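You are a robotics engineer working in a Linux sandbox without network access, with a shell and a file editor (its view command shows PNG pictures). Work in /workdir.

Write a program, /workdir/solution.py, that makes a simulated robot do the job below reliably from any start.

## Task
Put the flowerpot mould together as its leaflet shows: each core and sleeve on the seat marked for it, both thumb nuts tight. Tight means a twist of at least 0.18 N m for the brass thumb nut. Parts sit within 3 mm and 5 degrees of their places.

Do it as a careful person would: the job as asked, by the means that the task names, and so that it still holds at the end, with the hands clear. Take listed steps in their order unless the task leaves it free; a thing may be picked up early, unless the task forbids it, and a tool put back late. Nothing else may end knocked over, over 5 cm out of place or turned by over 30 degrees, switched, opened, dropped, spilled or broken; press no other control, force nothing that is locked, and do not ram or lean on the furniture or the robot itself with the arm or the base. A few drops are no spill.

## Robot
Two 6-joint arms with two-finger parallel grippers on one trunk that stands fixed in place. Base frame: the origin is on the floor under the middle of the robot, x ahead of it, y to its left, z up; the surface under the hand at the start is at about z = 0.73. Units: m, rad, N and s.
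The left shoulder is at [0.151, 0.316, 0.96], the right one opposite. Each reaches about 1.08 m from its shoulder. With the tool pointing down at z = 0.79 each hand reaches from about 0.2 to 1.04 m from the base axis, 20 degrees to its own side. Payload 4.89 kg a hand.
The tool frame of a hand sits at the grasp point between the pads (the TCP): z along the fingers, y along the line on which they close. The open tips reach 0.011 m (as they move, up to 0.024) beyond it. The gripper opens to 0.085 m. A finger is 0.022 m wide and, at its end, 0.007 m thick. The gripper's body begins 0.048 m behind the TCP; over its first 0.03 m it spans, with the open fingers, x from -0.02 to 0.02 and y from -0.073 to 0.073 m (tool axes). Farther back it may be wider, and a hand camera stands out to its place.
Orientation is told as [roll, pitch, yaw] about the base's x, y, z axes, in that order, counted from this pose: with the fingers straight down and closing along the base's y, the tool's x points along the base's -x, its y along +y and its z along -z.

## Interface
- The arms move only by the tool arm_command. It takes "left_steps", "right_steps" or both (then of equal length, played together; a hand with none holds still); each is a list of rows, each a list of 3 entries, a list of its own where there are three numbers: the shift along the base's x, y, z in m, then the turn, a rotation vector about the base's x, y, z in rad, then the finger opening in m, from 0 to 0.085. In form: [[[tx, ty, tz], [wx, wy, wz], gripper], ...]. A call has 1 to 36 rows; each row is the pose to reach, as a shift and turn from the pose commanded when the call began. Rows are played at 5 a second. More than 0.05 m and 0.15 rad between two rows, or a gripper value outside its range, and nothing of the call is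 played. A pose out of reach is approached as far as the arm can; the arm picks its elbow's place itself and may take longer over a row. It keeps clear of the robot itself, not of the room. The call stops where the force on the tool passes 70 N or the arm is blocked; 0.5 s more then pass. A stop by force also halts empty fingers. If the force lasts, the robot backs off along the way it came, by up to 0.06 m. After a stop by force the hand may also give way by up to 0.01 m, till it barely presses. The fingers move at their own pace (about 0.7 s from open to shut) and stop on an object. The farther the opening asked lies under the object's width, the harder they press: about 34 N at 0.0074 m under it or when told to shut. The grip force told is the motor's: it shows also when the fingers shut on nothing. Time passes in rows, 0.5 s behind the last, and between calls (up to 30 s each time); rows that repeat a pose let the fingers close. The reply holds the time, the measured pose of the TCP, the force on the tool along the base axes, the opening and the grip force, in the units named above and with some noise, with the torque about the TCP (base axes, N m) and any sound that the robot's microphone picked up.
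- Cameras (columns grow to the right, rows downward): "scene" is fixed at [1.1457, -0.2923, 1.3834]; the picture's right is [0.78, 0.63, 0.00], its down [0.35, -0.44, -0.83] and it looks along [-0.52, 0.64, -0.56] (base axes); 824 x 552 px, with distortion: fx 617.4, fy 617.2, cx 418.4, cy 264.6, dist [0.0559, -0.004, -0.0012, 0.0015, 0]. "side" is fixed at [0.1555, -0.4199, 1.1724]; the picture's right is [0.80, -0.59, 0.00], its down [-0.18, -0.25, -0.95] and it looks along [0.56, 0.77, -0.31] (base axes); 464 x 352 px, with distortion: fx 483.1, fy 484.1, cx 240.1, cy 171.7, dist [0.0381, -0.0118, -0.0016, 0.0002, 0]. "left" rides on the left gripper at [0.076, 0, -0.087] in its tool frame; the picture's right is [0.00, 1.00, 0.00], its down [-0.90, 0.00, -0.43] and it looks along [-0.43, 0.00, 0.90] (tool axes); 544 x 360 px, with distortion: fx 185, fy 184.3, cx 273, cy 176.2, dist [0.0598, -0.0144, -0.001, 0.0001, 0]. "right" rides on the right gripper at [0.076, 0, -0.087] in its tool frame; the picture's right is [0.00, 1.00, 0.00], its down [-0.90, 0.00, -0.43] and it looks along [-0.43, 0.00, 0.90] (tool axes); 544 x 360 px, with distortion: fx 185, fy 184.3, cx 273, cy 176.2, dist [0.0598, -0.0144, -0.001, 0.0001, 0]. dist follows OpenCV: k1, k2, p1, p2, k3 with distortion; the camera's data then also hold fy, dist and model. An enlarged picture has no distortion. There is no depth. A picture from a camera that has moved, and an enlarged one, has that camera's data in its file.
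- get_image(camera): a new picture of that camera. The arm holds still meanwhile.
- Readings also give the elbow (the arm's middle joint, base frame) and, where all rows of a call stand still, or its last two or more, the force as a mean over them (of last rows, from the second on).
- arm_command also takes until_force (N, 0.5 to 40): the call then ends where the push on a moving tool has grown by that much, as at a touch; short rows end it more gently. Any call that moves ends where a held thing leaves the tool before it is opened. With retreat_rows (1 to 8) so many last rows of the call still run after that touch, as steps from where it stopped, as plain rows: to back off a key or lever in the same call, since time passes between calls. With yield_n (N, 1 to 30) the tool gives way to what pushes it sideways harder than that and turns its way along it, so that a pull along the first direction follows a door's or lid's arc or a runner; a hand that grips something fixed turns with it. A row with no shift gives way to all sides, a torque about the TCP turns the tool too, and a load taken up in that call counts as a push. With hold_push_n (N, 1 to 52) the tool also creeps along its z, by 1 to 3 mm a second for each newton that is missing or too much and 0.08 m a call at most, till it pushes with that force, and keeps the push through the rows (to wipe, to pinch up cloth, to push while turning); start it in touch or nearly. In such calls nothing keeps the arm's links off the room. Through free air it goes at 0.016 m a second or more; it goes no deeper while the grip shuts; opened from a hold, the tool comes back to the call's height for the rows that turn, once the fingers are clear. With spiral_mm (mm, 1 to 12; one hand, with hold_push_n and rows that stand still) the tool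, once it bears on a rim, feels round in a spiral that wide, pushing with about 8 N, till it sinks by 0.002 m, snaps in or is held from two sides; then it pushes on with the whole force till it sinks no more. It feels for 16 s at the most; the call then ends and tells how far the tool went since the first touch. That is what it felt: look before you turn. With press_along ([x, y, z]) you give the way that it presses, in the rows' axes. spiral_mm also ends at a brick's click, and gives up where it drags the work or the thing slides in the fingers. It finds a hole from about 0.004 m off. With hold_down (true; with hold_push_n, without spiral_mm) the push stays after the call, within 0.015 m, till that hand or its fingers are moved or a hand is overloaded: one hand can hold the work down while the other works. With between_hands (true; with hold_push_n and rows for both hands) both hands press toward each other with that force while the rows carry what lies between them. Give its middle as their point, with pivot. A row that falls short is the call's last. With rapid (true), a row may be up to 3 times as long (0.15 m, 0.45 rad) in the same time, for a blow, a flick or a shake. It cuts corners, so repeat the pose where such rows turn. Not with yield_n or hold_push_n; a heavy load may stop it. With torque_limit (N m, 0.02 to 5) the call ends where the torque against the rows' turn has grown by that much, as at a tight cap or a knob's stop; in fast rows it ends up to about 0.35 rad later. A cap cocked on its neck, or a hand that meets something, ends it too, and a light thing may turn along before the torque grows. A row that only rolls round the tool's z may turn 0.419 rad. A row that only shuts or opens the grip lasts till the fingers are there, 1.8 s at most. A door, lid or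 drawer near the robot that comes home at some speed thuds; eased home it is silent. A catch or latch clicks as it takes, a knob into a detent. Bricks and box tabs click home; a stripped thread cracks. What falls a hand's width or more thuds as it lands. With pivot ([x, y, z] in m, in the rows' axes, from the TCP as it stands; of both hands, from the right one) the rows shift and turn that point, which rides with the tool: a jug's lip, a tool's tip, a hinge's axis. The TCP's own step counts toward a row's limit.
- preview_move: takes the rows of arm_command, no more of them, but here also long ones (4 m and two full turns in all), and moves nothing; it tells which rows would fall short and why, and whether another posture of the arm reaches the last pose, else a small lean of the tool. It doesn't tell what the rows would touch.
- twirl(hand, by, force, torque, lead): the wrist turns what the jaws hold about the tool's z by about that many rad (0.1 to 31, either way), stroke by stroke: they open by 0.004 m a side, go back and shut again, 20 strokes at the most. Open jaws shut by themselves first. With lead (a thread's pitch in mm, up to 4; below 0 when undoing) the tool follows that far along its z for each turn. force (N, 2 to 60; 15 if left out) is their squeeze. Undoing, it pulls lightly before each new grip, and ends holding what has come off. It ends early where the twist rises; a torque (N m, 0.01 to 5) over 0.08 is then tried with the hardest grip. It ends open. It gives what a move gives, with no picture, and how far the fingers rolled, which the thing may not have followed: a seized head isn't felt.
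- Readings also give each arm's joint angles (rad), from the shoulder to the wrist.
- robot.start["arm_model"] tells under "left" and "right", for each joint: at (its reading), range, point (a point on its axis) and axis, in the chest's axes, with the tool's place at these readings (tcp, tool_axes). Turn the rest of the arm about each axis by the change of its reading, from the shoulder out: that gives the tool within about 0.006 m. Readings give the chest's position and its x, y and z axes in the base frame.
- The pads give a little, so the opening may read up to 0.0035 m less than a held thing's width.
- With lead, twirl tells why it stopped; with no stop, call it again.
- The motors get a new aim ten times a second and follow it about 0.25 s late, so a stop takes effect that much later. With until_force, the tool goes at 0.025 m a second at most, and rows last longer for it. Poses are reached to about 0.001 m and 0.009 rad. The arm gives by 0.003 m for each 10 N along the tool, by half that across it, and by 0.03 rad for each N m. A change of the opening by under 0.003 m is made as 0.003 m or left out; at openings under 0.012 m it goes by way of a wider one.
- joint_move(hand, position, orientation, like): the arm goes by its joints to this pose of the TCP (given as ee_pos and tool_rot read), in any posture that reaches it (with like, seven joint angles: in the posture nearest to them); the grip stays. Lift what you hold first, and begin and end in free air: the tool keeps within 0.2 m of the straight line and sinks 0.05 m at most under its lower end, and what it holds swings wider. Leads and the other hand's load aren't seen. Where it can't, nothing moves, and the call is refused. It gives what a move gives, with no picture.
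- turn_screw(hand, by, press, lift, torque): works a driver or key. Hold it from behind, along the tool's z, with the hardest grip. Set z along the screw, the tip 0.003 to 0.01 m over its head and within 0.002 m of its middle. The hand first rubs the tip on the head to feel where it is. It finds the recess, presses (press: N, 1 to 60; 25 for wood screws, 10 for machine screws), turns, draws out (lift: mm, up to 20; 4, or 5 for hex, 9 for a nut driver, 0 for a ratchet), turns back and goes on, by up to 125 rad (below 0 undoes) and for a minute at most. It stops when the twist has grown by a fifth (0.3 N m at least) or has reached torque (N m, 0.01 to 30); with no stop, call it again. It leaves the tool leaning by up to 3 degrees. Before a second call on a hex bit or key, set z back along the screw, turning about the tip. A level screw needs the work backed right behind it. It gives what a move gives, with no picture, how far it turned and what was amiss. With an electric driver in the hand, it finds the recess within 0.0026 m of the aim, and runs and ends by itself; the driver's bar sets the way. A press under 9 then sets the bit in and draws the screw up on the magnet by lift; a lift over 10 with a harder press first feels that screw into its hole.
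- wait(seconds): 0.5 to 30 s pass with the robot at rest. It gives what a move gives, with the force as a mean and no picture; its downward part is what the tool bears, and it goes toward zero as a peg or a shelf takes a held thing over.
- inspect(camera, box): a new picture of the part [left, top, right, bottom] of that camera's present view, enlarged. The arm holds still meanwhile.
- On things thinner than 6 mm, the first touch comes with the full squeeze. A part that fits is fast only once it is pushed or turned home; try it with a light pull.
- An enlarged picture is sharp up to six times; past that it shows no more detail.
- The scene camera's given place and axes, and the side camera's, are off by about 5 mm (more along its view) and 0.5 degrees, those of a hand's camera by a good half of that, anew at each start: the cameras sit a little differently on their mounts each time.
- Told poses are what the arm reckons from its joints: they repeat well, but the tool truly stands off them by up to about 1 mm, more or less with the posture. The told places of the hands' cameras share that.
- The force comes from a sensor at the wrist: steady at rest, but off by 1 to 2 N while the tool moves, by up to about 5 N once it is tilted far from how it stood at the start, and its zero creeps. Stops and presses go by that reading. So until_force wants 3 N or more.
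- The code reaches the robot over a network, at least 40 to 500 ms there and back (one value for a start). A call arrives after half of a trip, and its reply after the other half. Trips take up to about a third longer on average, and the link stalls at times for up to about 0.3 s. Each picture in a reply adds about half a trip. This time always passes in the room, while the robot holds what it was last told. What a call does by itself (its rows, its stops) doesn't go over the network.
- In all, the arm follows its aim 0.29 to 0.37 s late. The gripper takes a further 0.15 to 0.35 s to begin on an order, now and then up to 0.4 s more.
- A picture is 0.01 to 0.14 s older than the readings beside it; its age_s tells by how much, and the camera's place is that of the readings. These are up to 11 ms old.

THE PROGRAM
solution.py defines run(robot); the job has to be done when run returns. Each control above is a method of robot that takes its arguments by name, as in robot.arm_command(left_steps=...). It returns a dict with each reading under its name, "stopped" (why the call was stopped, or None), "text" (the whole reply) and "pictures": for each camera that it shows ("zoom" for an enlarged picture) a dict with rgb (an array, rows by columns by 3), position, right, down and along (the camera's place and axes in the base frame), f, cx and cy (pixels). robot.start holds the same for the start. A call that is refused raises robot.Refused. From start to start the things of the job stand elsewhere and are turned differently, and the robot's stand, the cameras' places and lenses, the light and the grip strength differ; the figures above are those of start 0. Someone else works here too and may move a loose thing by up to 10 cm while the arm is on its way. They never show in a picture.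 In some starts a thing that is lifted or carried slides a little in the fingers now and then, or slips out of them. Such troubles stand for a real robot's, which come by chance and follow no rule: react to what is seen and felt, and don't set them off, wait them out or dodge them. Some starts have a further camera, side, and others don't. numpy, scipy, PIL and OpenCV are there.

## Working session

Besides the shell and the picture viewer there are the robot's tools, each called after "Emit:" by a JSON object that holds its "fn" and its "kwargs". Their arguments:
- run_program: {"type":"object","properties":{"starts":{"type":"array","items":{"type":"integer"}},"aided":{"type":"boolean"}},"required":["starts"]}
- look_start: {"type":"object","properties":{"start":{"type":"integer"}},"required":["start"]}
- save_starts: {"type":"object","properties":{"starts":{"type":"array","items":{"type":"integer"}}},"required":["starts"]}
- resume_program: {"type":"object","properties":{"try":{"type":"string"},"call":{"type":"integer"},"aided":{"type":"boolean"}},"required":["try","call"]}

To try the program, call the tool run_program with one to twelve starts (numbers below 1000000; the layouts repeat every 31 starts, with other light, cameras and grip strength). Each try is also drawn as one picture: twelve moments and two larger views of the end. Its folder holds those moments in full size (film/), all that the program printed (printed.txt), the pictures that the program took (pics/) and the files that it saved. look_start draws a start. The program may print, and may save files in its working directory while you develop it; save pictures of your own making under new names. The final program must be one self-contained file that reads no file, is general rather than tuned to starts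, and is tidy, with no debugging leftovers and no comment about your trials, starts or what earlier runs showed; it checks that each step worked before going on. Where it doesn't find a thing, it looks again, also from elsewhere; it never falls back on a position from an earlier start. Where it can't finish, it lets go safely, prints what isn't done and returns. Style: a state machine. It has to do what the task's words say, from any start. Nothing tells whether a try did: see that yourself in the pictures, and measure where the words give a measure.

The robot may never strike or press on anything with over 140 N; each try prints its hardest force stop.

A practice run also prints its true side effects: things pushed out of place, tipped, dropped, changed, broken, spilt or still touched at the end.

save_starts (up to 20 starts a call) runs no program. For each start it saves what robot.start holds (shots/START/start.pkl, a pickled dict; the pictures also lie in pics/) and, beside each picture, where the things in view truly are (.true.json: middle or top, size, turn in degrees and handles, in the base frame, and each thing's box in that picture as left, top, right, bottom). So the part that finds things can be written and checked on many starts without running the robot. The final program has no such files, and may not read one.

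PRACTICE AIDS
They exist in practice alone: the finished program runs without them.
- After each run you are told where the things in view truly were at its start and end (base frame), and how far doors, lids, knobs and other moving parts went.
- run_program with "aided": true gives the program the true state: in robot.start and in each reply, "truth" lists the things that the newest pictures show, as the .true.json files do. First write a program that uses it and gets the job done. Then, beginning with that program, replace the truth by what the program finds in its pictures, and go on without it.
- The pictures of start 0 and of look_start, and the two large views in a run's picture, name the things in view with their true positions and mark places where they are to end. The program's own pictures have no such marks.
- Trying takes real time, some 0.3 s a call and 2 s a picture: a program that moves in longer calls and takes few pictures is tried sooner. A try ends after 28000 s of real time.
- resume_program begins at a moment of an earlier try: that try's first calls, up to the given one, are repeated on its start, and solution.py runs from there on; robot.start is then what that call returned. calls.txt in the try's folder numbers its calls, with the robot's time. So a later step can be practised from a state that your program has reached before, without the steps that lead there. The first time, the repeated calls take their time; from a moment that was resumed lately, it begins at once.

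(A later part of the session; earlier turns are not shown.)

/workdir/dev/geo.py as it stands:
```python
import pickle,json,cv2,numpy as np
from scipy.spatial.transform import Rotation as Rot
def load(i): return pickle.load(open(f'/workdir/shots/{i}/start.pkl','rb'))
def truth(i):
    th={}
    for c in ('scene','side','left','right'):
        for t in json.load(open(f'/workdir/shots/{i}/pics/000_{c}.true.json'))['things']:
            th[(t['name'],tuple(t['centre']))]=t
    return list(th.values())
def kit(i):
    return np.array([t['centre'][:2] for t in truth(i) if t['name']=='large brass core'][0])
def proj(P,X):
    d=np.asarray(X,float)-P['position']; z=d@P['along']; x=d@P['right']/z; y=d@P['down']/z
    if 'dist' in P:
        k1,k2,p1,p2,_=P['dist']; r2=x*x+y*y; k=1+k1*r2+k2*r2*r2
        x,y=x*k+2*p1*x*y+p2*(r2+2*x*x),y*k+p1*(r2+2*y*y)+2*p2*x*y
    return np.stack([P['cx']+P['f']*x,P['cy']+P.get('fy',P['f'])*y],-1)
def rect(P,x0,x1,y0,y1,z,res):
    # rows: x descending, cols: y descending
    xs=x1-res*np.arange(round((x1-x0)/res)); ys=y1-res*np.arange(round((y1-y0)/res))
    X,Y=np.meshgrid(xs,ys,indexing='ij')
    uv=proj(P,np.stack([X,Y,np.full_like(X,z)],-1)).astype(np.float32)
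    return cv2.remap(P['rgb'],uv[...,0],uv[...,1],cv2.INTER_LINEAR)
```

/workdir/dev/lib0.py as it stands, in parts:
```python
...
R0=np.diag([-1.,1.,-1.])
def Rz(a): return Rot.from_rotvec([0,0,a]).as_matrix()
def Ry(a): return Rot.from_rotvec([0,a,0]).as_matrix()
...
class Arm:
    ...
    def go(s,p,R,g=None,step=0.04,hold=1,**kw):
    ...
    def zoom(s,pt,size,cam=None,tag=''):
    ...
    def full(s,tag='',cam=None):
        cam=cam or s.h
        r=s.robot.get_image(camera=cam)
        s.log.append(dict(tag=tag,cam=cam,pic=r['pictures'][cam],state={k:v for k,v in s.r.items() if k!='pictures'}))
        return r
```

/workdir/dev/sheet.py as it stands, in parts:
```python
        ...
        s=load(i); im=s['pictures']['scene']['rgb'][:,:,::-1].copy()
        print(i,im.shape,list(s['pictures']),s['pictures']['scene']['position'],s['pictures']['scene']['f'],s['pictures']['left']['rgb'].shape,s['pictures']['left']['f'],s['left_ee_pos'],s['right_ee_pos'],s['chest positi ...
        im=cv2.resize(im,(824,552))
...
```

View /workdir/dev/m.png

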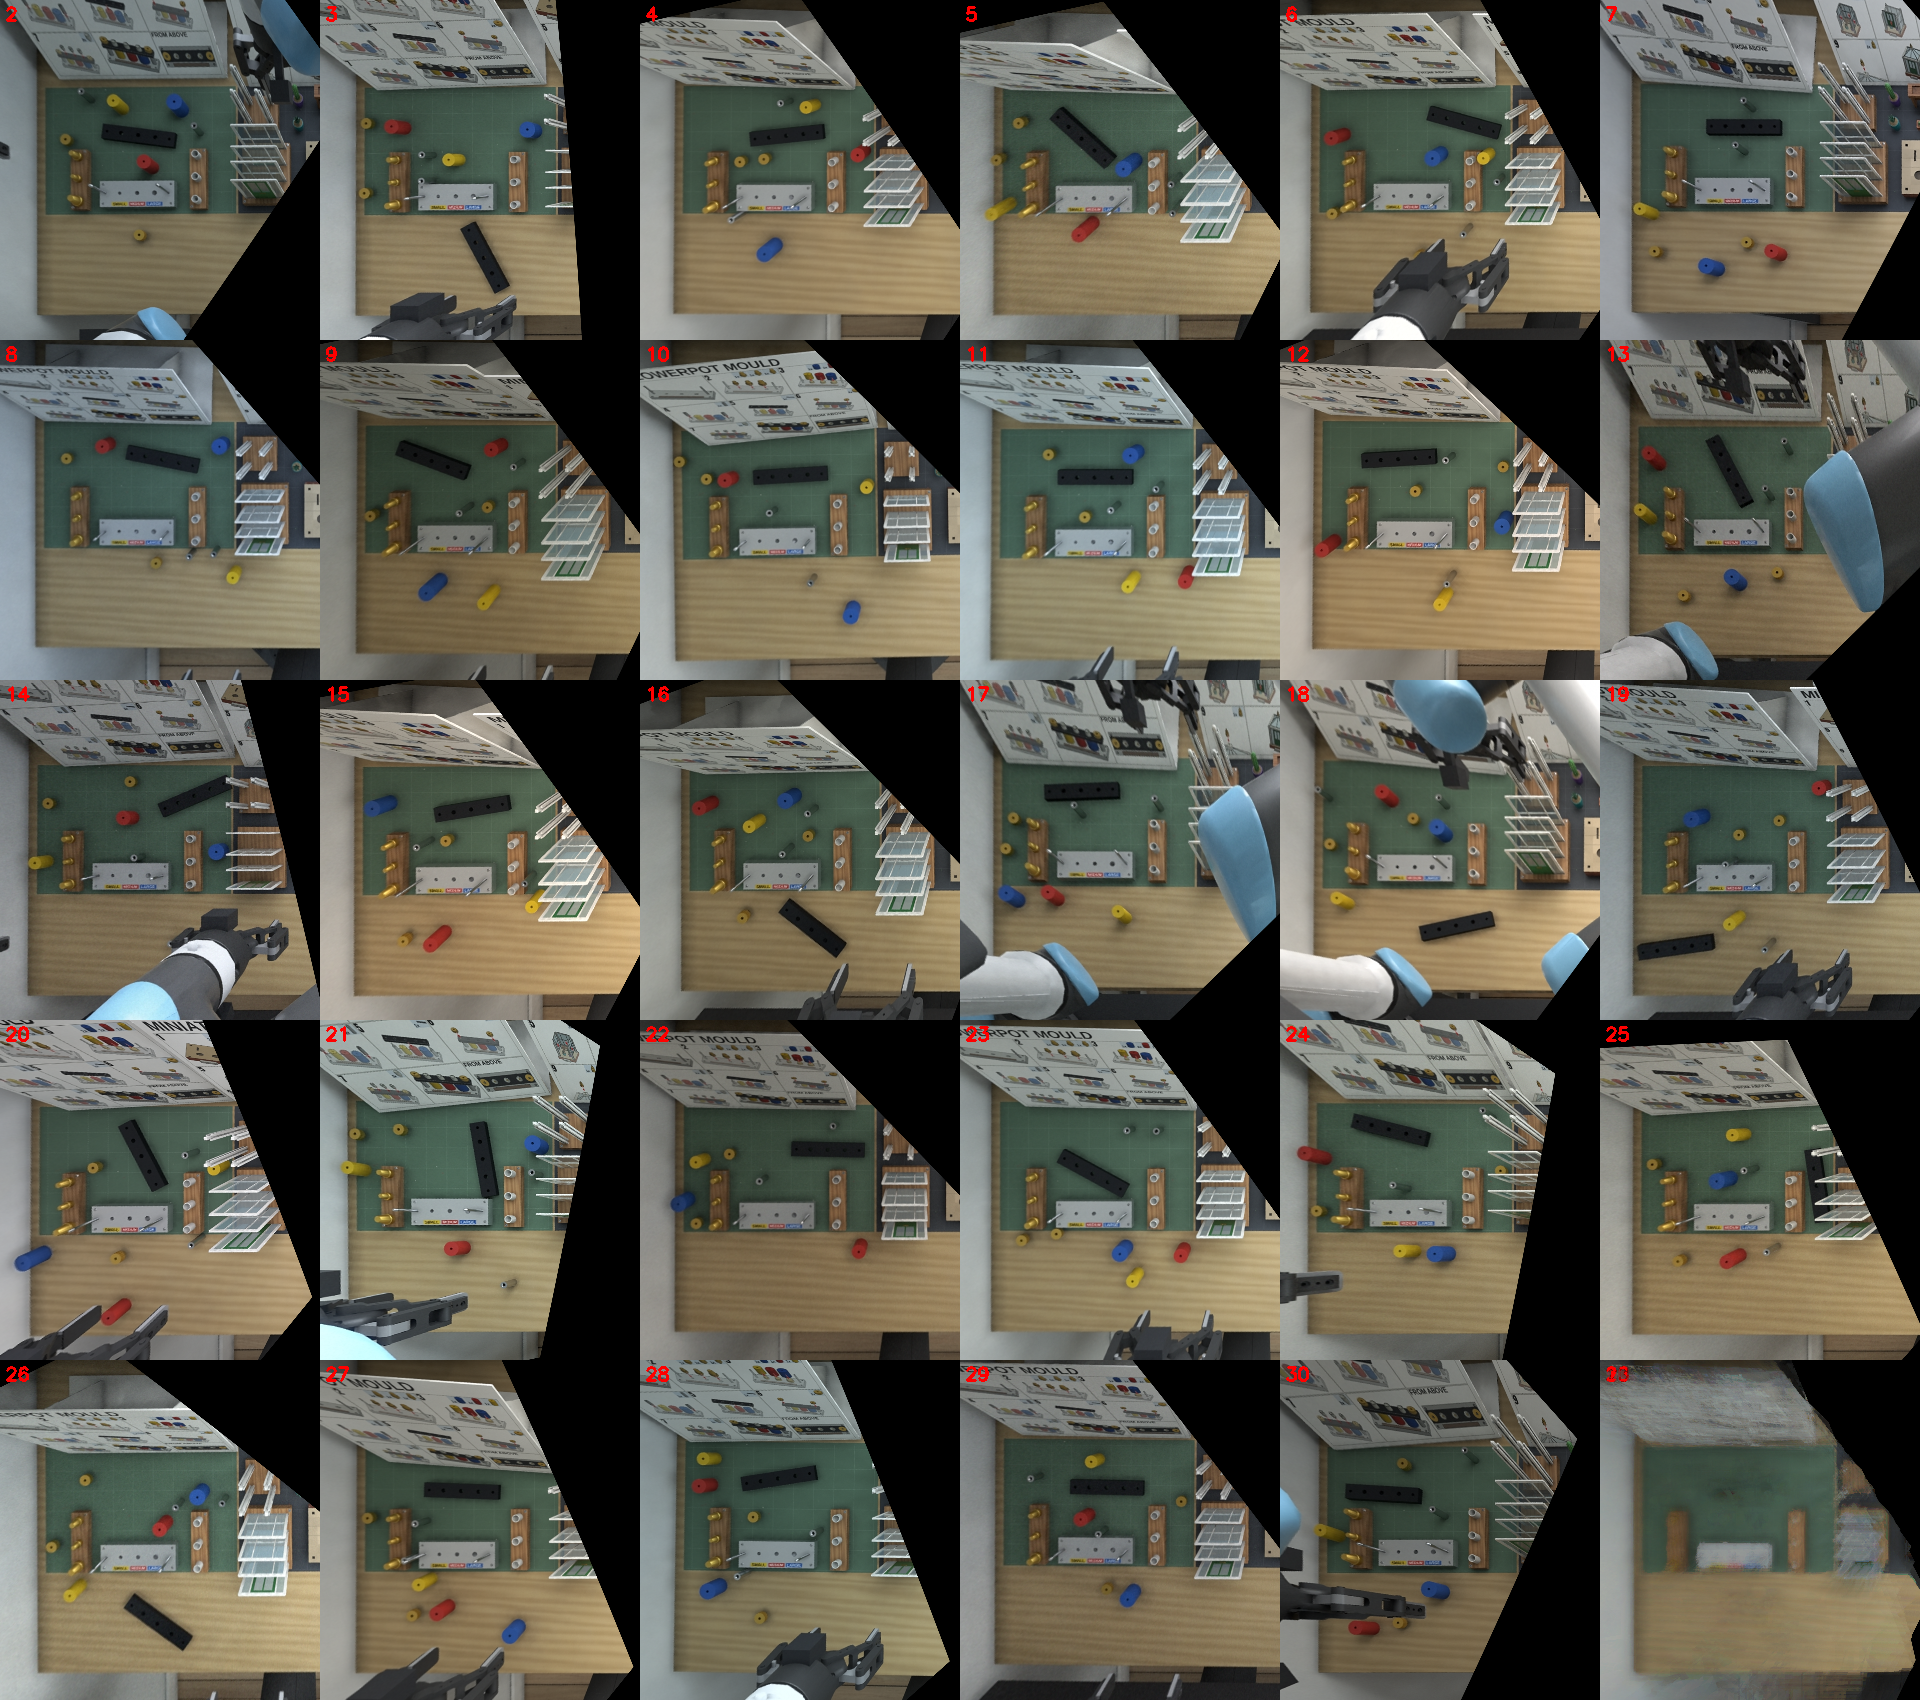

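```bash
cd /workdir/dev; cat > a2.py <<'E'
from geo import *
log=pickle.load(open('../runs/006_start1/log.pkl','rb'))
ims=[]
for e in log:
    if e['tag']=='plate':
        im=rect(e['pic'],0.44,0.53,0.30,0.51,0.742,0.00025)[:,:,::-1].copy()
        for k in range(0,im.shape[1],40): cv2.line(im,(k,0),(k,8),(0,0,255))
        for k in range(0,im.shape[0],40): cv2.line(im,(0,k),(8,k),(0,0,255))
        ims.append(im)
cv2.imwrite('m.png',np.vstack([np.hstack(ims[j:j+2]) for j in (0,4)]))
E
python3 a2.py
```

```text
(no output)
```

View /workdir/dev/m.png

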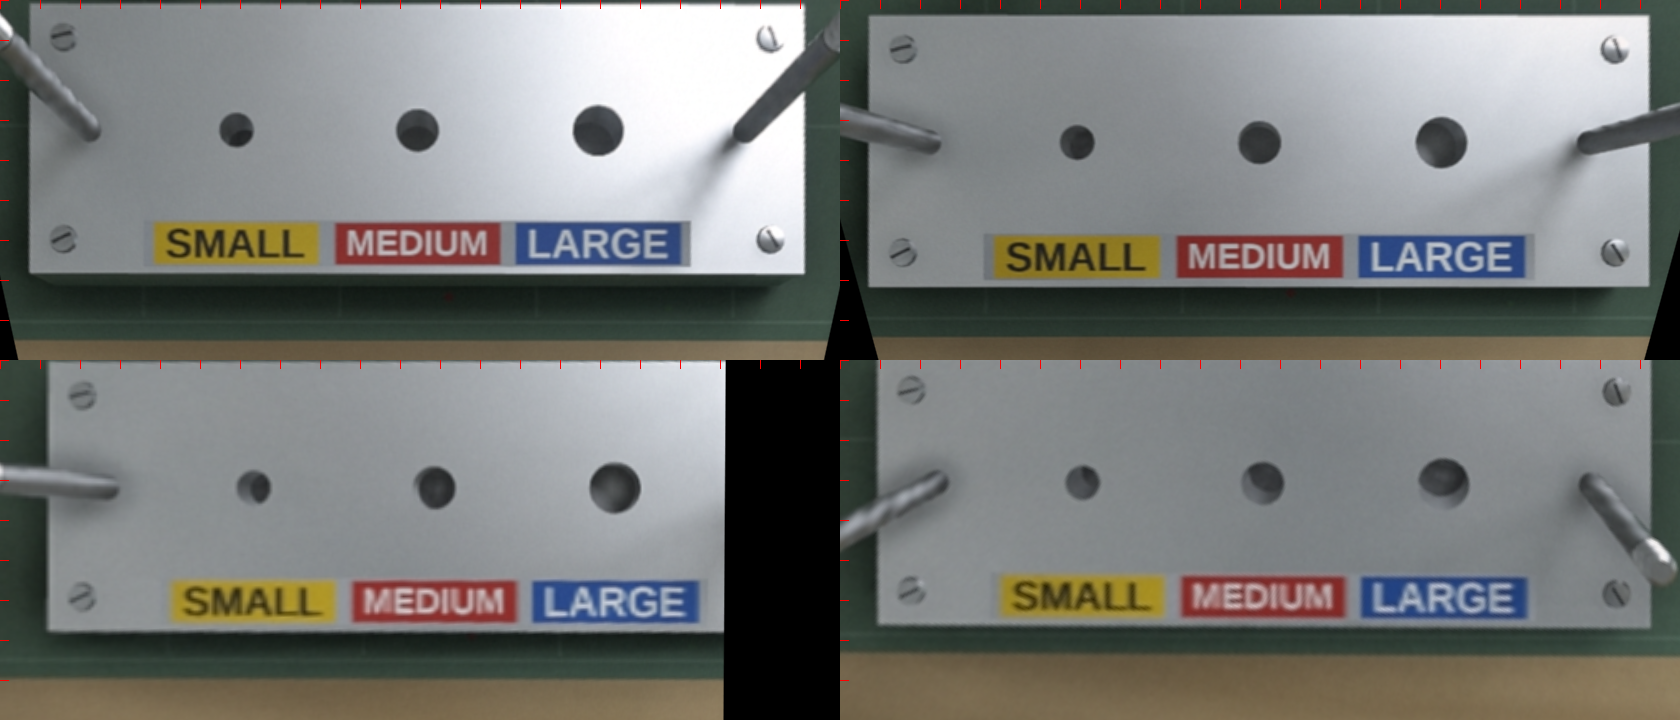

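```bash
cd /workdir/dev; cat > ba.py <<'E'
from geo import *
import sys
from scipy.optimize import least_squares
from scipy.ndimage import map_coordinates
def corr(P,c,du=0,dv=0):
    A=np.array([P['right'],P['down'],P['along']])
    U,_,Vt=np.linalg.svd(A); A=U@Vt
    Q=dict(P); Q['position']=P['position']+A.T@c[:3]
    B=Rot.from_rotvec(c[3:6]).as_matrix()@A
    Q['right'],Q['down'],Q['along']=B; Q['cx']=P['cx']+du; Q['cy']=P['cy']+dv
    return Q
def circle(c,r,n,z=0):
    a=np.arange(n)*2*np.pi/n
    return np.stack([c[0]+r*np.cos(a),c[1]+r*np.sin(a),np.full(n,z)],1),np.stack([-np.sin(a),np.cos(a),0*a],1)
def box(c,hx,hy,nx,ny,z=0):
    P=[];T=[]
    for s in(-1,1):
        for t in np.linspace(-.85,.85,nx): P.append([c[0]+t*hx,c[1]+s*hy,z]);T.append([1,0,0])
        for t in np.linspace(-.92,.92,ny): P.append([c[0]+s*hx,c[1]+t*hy,z]);T.append([0,1,0])
    return np.array(P),np.array(T,float)
def edges(P,X,T,w):
    uv=proj(P,X); t=proj(P,X+T*1e-4)-uv; t/=np.linalg.norm(t,axis=1)[:,None]; n=np.stack([-t[:,1],t[:,0]],1)
    s=np.arange(-w-1,w+1.01,0.5)
    pts=uv[:,None,None]+s[None,:,None,None]*n[:,None,None]+np.array([-1,0,1.])[None,None,:,None]*t[:,None,None]
    im=P['blur']
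    v=cv2.remap(im,pts[...,0].reshape(len(X),-1).astype(np.float32),pts[...,1].reshape(len(X),-1).astype(np.float32),cv2.INTER_CUBIC).reshape(len(X),len(s),3,3).mean(2)
    g=np.linalg.norm(v[:,2:]-v[:,:-2],axis=2); s=s[1:-1]
    k=np.argmax(g[:,1:-1]*np.exp(-0.5*(s[1:-1]/w)**2),1)+1; i=np.arange(len(X))
    a,b,c=g[i,k-1],g[i,k],g[i,k+1]
    off=s[k]+0.5*np.clip(0.5*(a-c)/np.minimum(a-2*b+c,-1e-6),-1,1)
    H,W=im.shape[:2]
    ok=(b>=a)&(b>=c)&(b>6)&(uv[:,0]>w+2)&(uv[:,0]<W-w-3)&(uv[:,1]>w+2)&(uv[:,1]<H-w-3)
    return uv+off[:,None]*n,n,ok
names='cx cy cz yaw hx hy ox r0 r1 r2 y0 y2 lx lhx lhy ly0 ly1 ly2 du dv'.split()
def model(p):
    d=dict(zip(names,p))
    parts=[box((d['ox'],0),d['hx'],d['hy'],12,30)]
    for y,r in ((d['y0'],d['r0']),(0,d['r1']),(d['y2'],d['r2'])): parts.append(circle((0,y),r,24))
    for k in range(3): parts.append(box((d['lx'],d['ly%d'%k]),d['lhx'],d['lhy'],4,10))
    X=np.vstack([a for a,b in parts]);T=np.vstack([b for a,b in parts])
    R=Rot.from_rotvec([0,0,d['yaw']]).as_matrix()
    return X@R.T+[d['cx'],d['cy'],d['cz']],T@R.T
if __name__=='__main__':
    log=pickle.load(open('../runs/006_start1/log.pkl','rb'))
    pics=[e['pic'] for e in log if e['tag']=='plate']
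    for P in pics: P['blur']=cv2.GaussianBlur(P['rgb'].astype(np.float32),(0,0),0.7)
    p=np.array([0.498,0.405,0.745,0,0.033,0.095,-0.002,0.0042,0.0052,0.0062,0.044,-0.044,-0.028,0.005,0.02,0.044,0,-0.044,0,0])
    x=np.r_[np.zeros(6),p]
    # per-picture coarse init by hole positions
    for it,w in enumerate([14,12,10,8,6,4,3,2,2,2]):
        X,T=model(x[6:]); E=[edges(corr(P,x[:6],*x[-2:]),X,T,w) for P in pics]
        free=list(range(10)) if it<6 else list(range(len(x)-2))
        def f(y):
            z=x.copy(); z[free]=y
            X,T=model(z[6:])
            return np.concatenate([(((proj(corr(P,z[:6],*z[-2:]),X)-e)*n).sum(1))[ok] for P,(e,n,ok) in zip(pics,E)])
        r=least_squares(f,x[free],loss='cauchy',f_scale=w/5,x_scale='jac'); x[free]=r.x
        print(w,len(r.fun),np.median(abs(r.fun)),np.round(x[:6]*1000,2),np.round(x[6:10],4))
    print({k:round(v*1000,2) for k,v in zip(names,x[6:].tolist())})
    X,T=model(x[6:])
    for P,(e,n,ok) in zip(pics,E):
        def f(y): return (((proj(corr(P,x[:6]),X+[y[0],y[1],y[2]])-e)*n).sum(1))[ok]
        r=least_squares(f,[0,0,0],loss='cauchy',f_scale=0.4,x_scale='jac'); print(np.round(r.x*1000,2),np.median(abs(r.fun)),ok.sum())
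    pickle.dump(x,open('x6.pkl','wb'))
E
python3 ba.py
```

```text
14 1970 1.916667886782907 [ 0.7  -8.78 22.37  7.82  4.7   0.63] [ 4.980e-01  4.051e-01  7.246e-01 -7.000e-04]
12 2013 1.5330644768862012 [  1.   -11.02  28.48   7.86   6.86  -0.96] [ 0.498   0.405   0.7193 -0.0026]
10 2003 1.4520804305780592 [ 0.87 -6.65 18.69  9.67  6.08 -0.97] [ 0.498   0.4051  0.7304 -0.0024]
8 1957 1.3923560452508803 [ 0.79 -8.89 23.47  9.35  5.75 -1.17] [ 0.4981  0.4051  0.725  -0.0025]
6 1879 1.2025564411016525 [ 0.78 -4.15 13.86  8.68  5.7  -1.07] [ 0.4981  0.4052  0.7356 -0.003 ]
4 1611 0.9133023757682894 [ 0.83 -3.3  12.22  7.87  6.04 -1.71] [ 0.4982  0.4052  0.7372 -0.0031]
3 1356 0.18166223224402156 [ 0.45 -1.95 13.41  3.52  4.08 -0.15] [ 0.4981  0.4052  0.7394 -0.0021]
2 1752 0.18258400475301 [ 0.51 -1.5  12.23  4.01  4.27  0.34] [ 0.4981  0.4052  0.7407 -0.0019]
2 1738 0.1658334533000826 [ 0.52 -1.81 12.8   4.06  4.33  0.24] [ 0.4981  0.4052  0.74   -0.002 ]
2 1752 0.16761597689876623 [ 0.54 -1.84 12.88  4.11  4.44  0.22] [ 0.4981  0.4052  0.74   -0.0021]
{'cx': 498.11, 'cy': 405.18, 'cz': 739.99, 'yaw': -2.12, 'hx': 32.12, 'hy': 92.1, 'ox': -2.0, 'r0': 3.99, 'r1': 5.0, 'r2': 6.01, 'y0': 43.01, 'y2': -42.98, 'lx': -27.0, 'lhx': 4.99, 'lhy': 19.56, 'ly0': 43.03, 'ly1': -0.08, 'ly2': -43.0, 'du': 0.0, 'dv': 0.0}
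[-0.02  0.11  0.08] 0.0886027494128382 204
[-0.14 -0.14 -0.07] 0.07638183237364943 191
[0.03 0.05 0.1 ] 0.0934549684271528 173
[ 0.17  0.01 -0.28] 0.12326504928234729 201
[-0.02 -0.11 -0.17] 0.11101859709102396 189
[-0.11 -0.01 -0.25] 0.11279070989509161 195
[0.01 0.   0.03] 0.11667152306504164 202
[0.08 0.05 0.  ] 0.12329487783304294 195
[-0.11  0.3   0.26] 0.1465506867202751 202
```

```bash
cd /workdir/dev; cat > a3.py <<'E'
from geo import *
log=pickle.load(open('../runs/006_start1/log.pkl','rb'))
G=[e for e in log if e['tag']=='gripper']
ims=[]
for e,ax in zip(G,(0,1,1,1)):
    s=e['state']; p=np.array(s['left_ee_pos']); R=Rot.from_euler('xyz',s['left_tool_rot']).as_matrix()@np.diag([-1.,1,-1])
    P=e['pic']; print(R.T@(P['position']-p))
    res=0.0004
    a=np.arange(-0.11,0.11,res); z=np.arange(-0.2,0.04,res)
    Z,A=np.meshgrid(z,a,indexing='ij')
    X=p+Z[...,None]*R[:,2]+A[...,None]*R[:,ax]
    uv=proj(P,X).astype(np.float32)
    im=cv2.remap(P['rgb'],uv[...,0],uv[...,1],cv2.INTER_CUBIC)[:,:,::-1]
    im=(255*(im/255.)**0.6).astype(np.uint8).copy()
    for v in np.arange(-0.1,0.101,0.02):
        k=int(round((v+0.11)/res)); im[::4,k]=(0,0,255); cv2.putText(im,'%d'%round(v*1000),(k-10,12),0,0.35,(255,0,0))
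    for v in np.arange(-0.18,0.03,0.02):
        k=int(round((v+0.2)/res)); im[k,::4]=(0,0,255); cv2.putText(im,'%d'%round(v*1000),(0,k),0,0.35,(255,0,0))
    ims.append(im)
cv2.imwrite('m.png',np.vstack([np.hstack(ims[:2]),np.hstack(ims[2:])]))
E
python3 a3.py
```

```text
[-0.46894414 -1.04968384 -0.40440144]
[ 1.05373342 -0.46053693 -0.40257307]
[ 1.04581295 -0.4700944  -0.4127914 ]
[ 1.04995654 -0.46918843 -0.40255195]
```

View /workdir/dev/m.png

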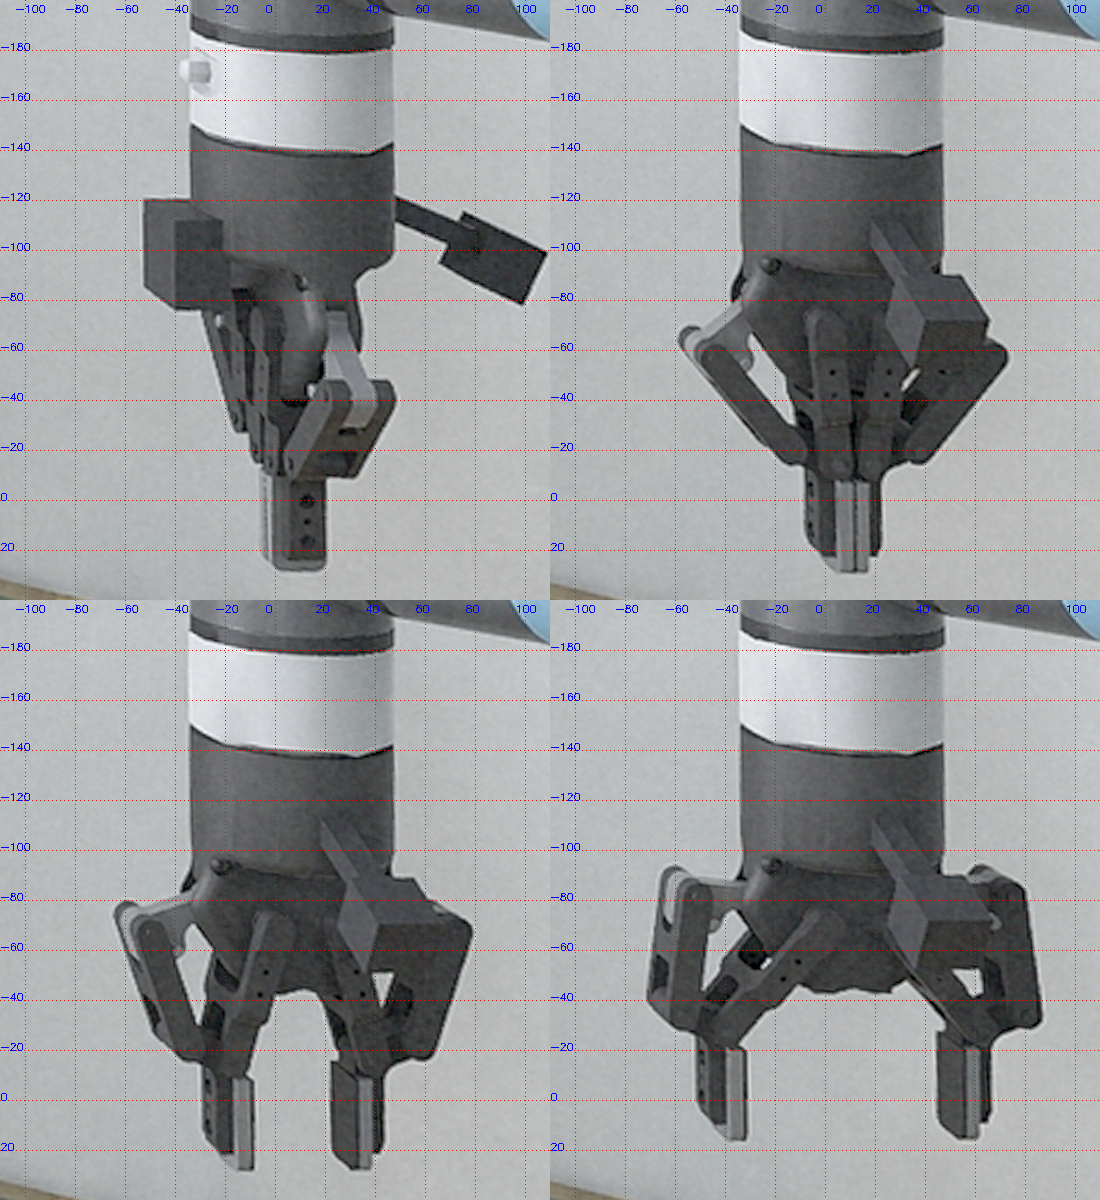

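```bash
cd /workdir/dev; python3 - <<'E'
from geo import *
for i in (0,7,14,22):
    m=load(i)['arm_model']['left']; P=np.array(m['point']); A=np.array(m['axis'])
    n=A[1]; 
    print(i,P[0],'lat',np.round((P-P[0])@n,4), 'tcp',np.round((np.array(m['tcp'])-P[0])@n,4))
    f=lambda v: np.linalg.norm(v-n*(v@n))
    print(f(P[3]-P[1]),f(P[4]-P[3]),(P[6]-P[5])@A[5],np.linalg.norm(np.array(m['tcp'])-P[6]),P[5][2]-m['tcp'][2])
    s=load(i); p=np.array(s['left_ee_pos']); R=Rot.from_euler('xyz',s['left_tool_rot']).as_matrix()@np.diag([-1.,1,-1]); c=s['pictures']['left']
    print(R.T@(c['position']-p),R.T@c['along'],c['f'],c['cx'],c['cy'],c['dist'])
E
cat > rec.py <<'E'
class Recorder:
    def __init__(s,robot):
        s.robot=robot; s.start=robot.start; s.Refused=robot.Refused; s.log=[('start',{},robot.start)]
    def __getattr__(s,name):
        def call(**kw):
            try: r=getattr(s.robot,name)(**kw)
            except s.Refused as e:
                s.log.append((name,kw,('refused',str(e)))); raise
            s.log.append((name,kw,r)); return r
        return call
    def save(s):
        import pickle; pickle.dump(s.log,open('rec.pkl','wb'))
E
cd ..; cat dev/lib0.py > solution.py; cat >> solution.py <<'E'
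def run(robot):
    L=Arm(robot); Rr=Arm(robot,'right')
    k=[t['centre'] for t in robot.start['truth'] if t['name']=='large brass core'] if isinstance(robot.start['truth'],list) else [t['centre'] for t in robot.start['truth']['things'] if t['name']=='large brass core']
    c=np.array([k[0][0]+0.02,k[0][1]-0.145,0.744])
    Rr.go([0.45,-0.35,1.08],R0,step=0.048)
    T=lambda y,l: Rz(y)@Ry(l)@R0
    L.go([0.62,0.33,1.05],T(0,0.44))
    L.full('find'); L.zoom([0.59,0.36,0.73],0.62,tag='find')
    def look(pt,y,l,dist,off=0.15):
        R=T(y,l); d=R@np.array([-np.sin(0.446-off),0,np.cos(0.446-off)])
        L.go(np.array(pt)-d*dist-R@np.array([0.076,0,-0.087]),R)
    for y,l in ((0,0.3),(-1.3,0.55),(0,-0.3),(1.5,0.0),(2.6,0.3)):
        look(c,y,l,0.24)
        L.zoom(c,0.23 if y==0 else 0.31,tag='plate')
    look(c+[-0.13,0,0],0,0.3,0.36)
    for dy in (-0.12,0.12): L.zoom(c+[-0.15,dy,0],0.42,tag='survey')
    look(c+[0.08,0,0],0,0.2,0.36)
    for dx in (0.0,0.19):
        for dy in (-0.12,0.12): L.zoom(c+[dx,dy,0],0.40,tag='survey')
    L.full('survey')
    pickle.dump(L.log,open('log.pkl','wb'))
E
```

```text
0 [0.06 0.42 0.  ] lat [ 0.     -0.138  -0.138  -0.0069 -0.007  -0.134  -0.134 ] tcp -0.1339
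0.4250163301095164 0.3920607296228492 0.10001399999999998 0.14200003521126325 0.2419
[ 0.0754 -0.0004 -0.0863] [-0.4313  0.002   0.9022] 185.0 273.0 176.2 [ 0.0598 -0.0144 -0.001   0.0001  0.    ]
7 [0.06 0.42 0.  ] lat [ 0.    -0.138 -0.138 -0.007 -0.007 -0.134 -0.134] tcp -0.134
0.425023645608177 0.3920180347032338 0.10002316000000001 0.14210007037295935 0.2422
[ 0.0766 -0.0008 -0.0868] [-0.4299 -0.0013  0.9029] 185.0 273.0 176.2 [ 0.0598 -0.0144 -0.001   0.0001  0.    ]
14 [0.06 0.42 0.  ] lat [ 0.     -0.138  -0.138  -0.007  -0.007  -0.134  -0.1341] tcp -0.1341
0.4249953188228215 0.39204114576462246 0.10002885999999994 0.1421 0.24209999999999998
[ 0.0765 -0.0011 -0.0867] [-0.4292  0.0013  0.9032] 185.0 273.0 176.2 [ 0.0598 -0.0144 -0.001   0.0001  0.    ]
22 [0.06 0.42 0.  ] lat [ 0.     -0.138  -0.138  -0.007  -0.007  -0.134  -0.1342] tcp -0.1346
0.4250387955827961 0.39197961605877035 0.10006827000000001 0.14200059859028766 0.2421
[ 0.07530005 -0.0002086  -0.08639976] [-4.29394341e-01 -5.49484027e-04  9.03105712e-01] 185.0 273.0 176.2 [ 0.0598 -0.0144 -0.001   0.0001  0.    ]
```

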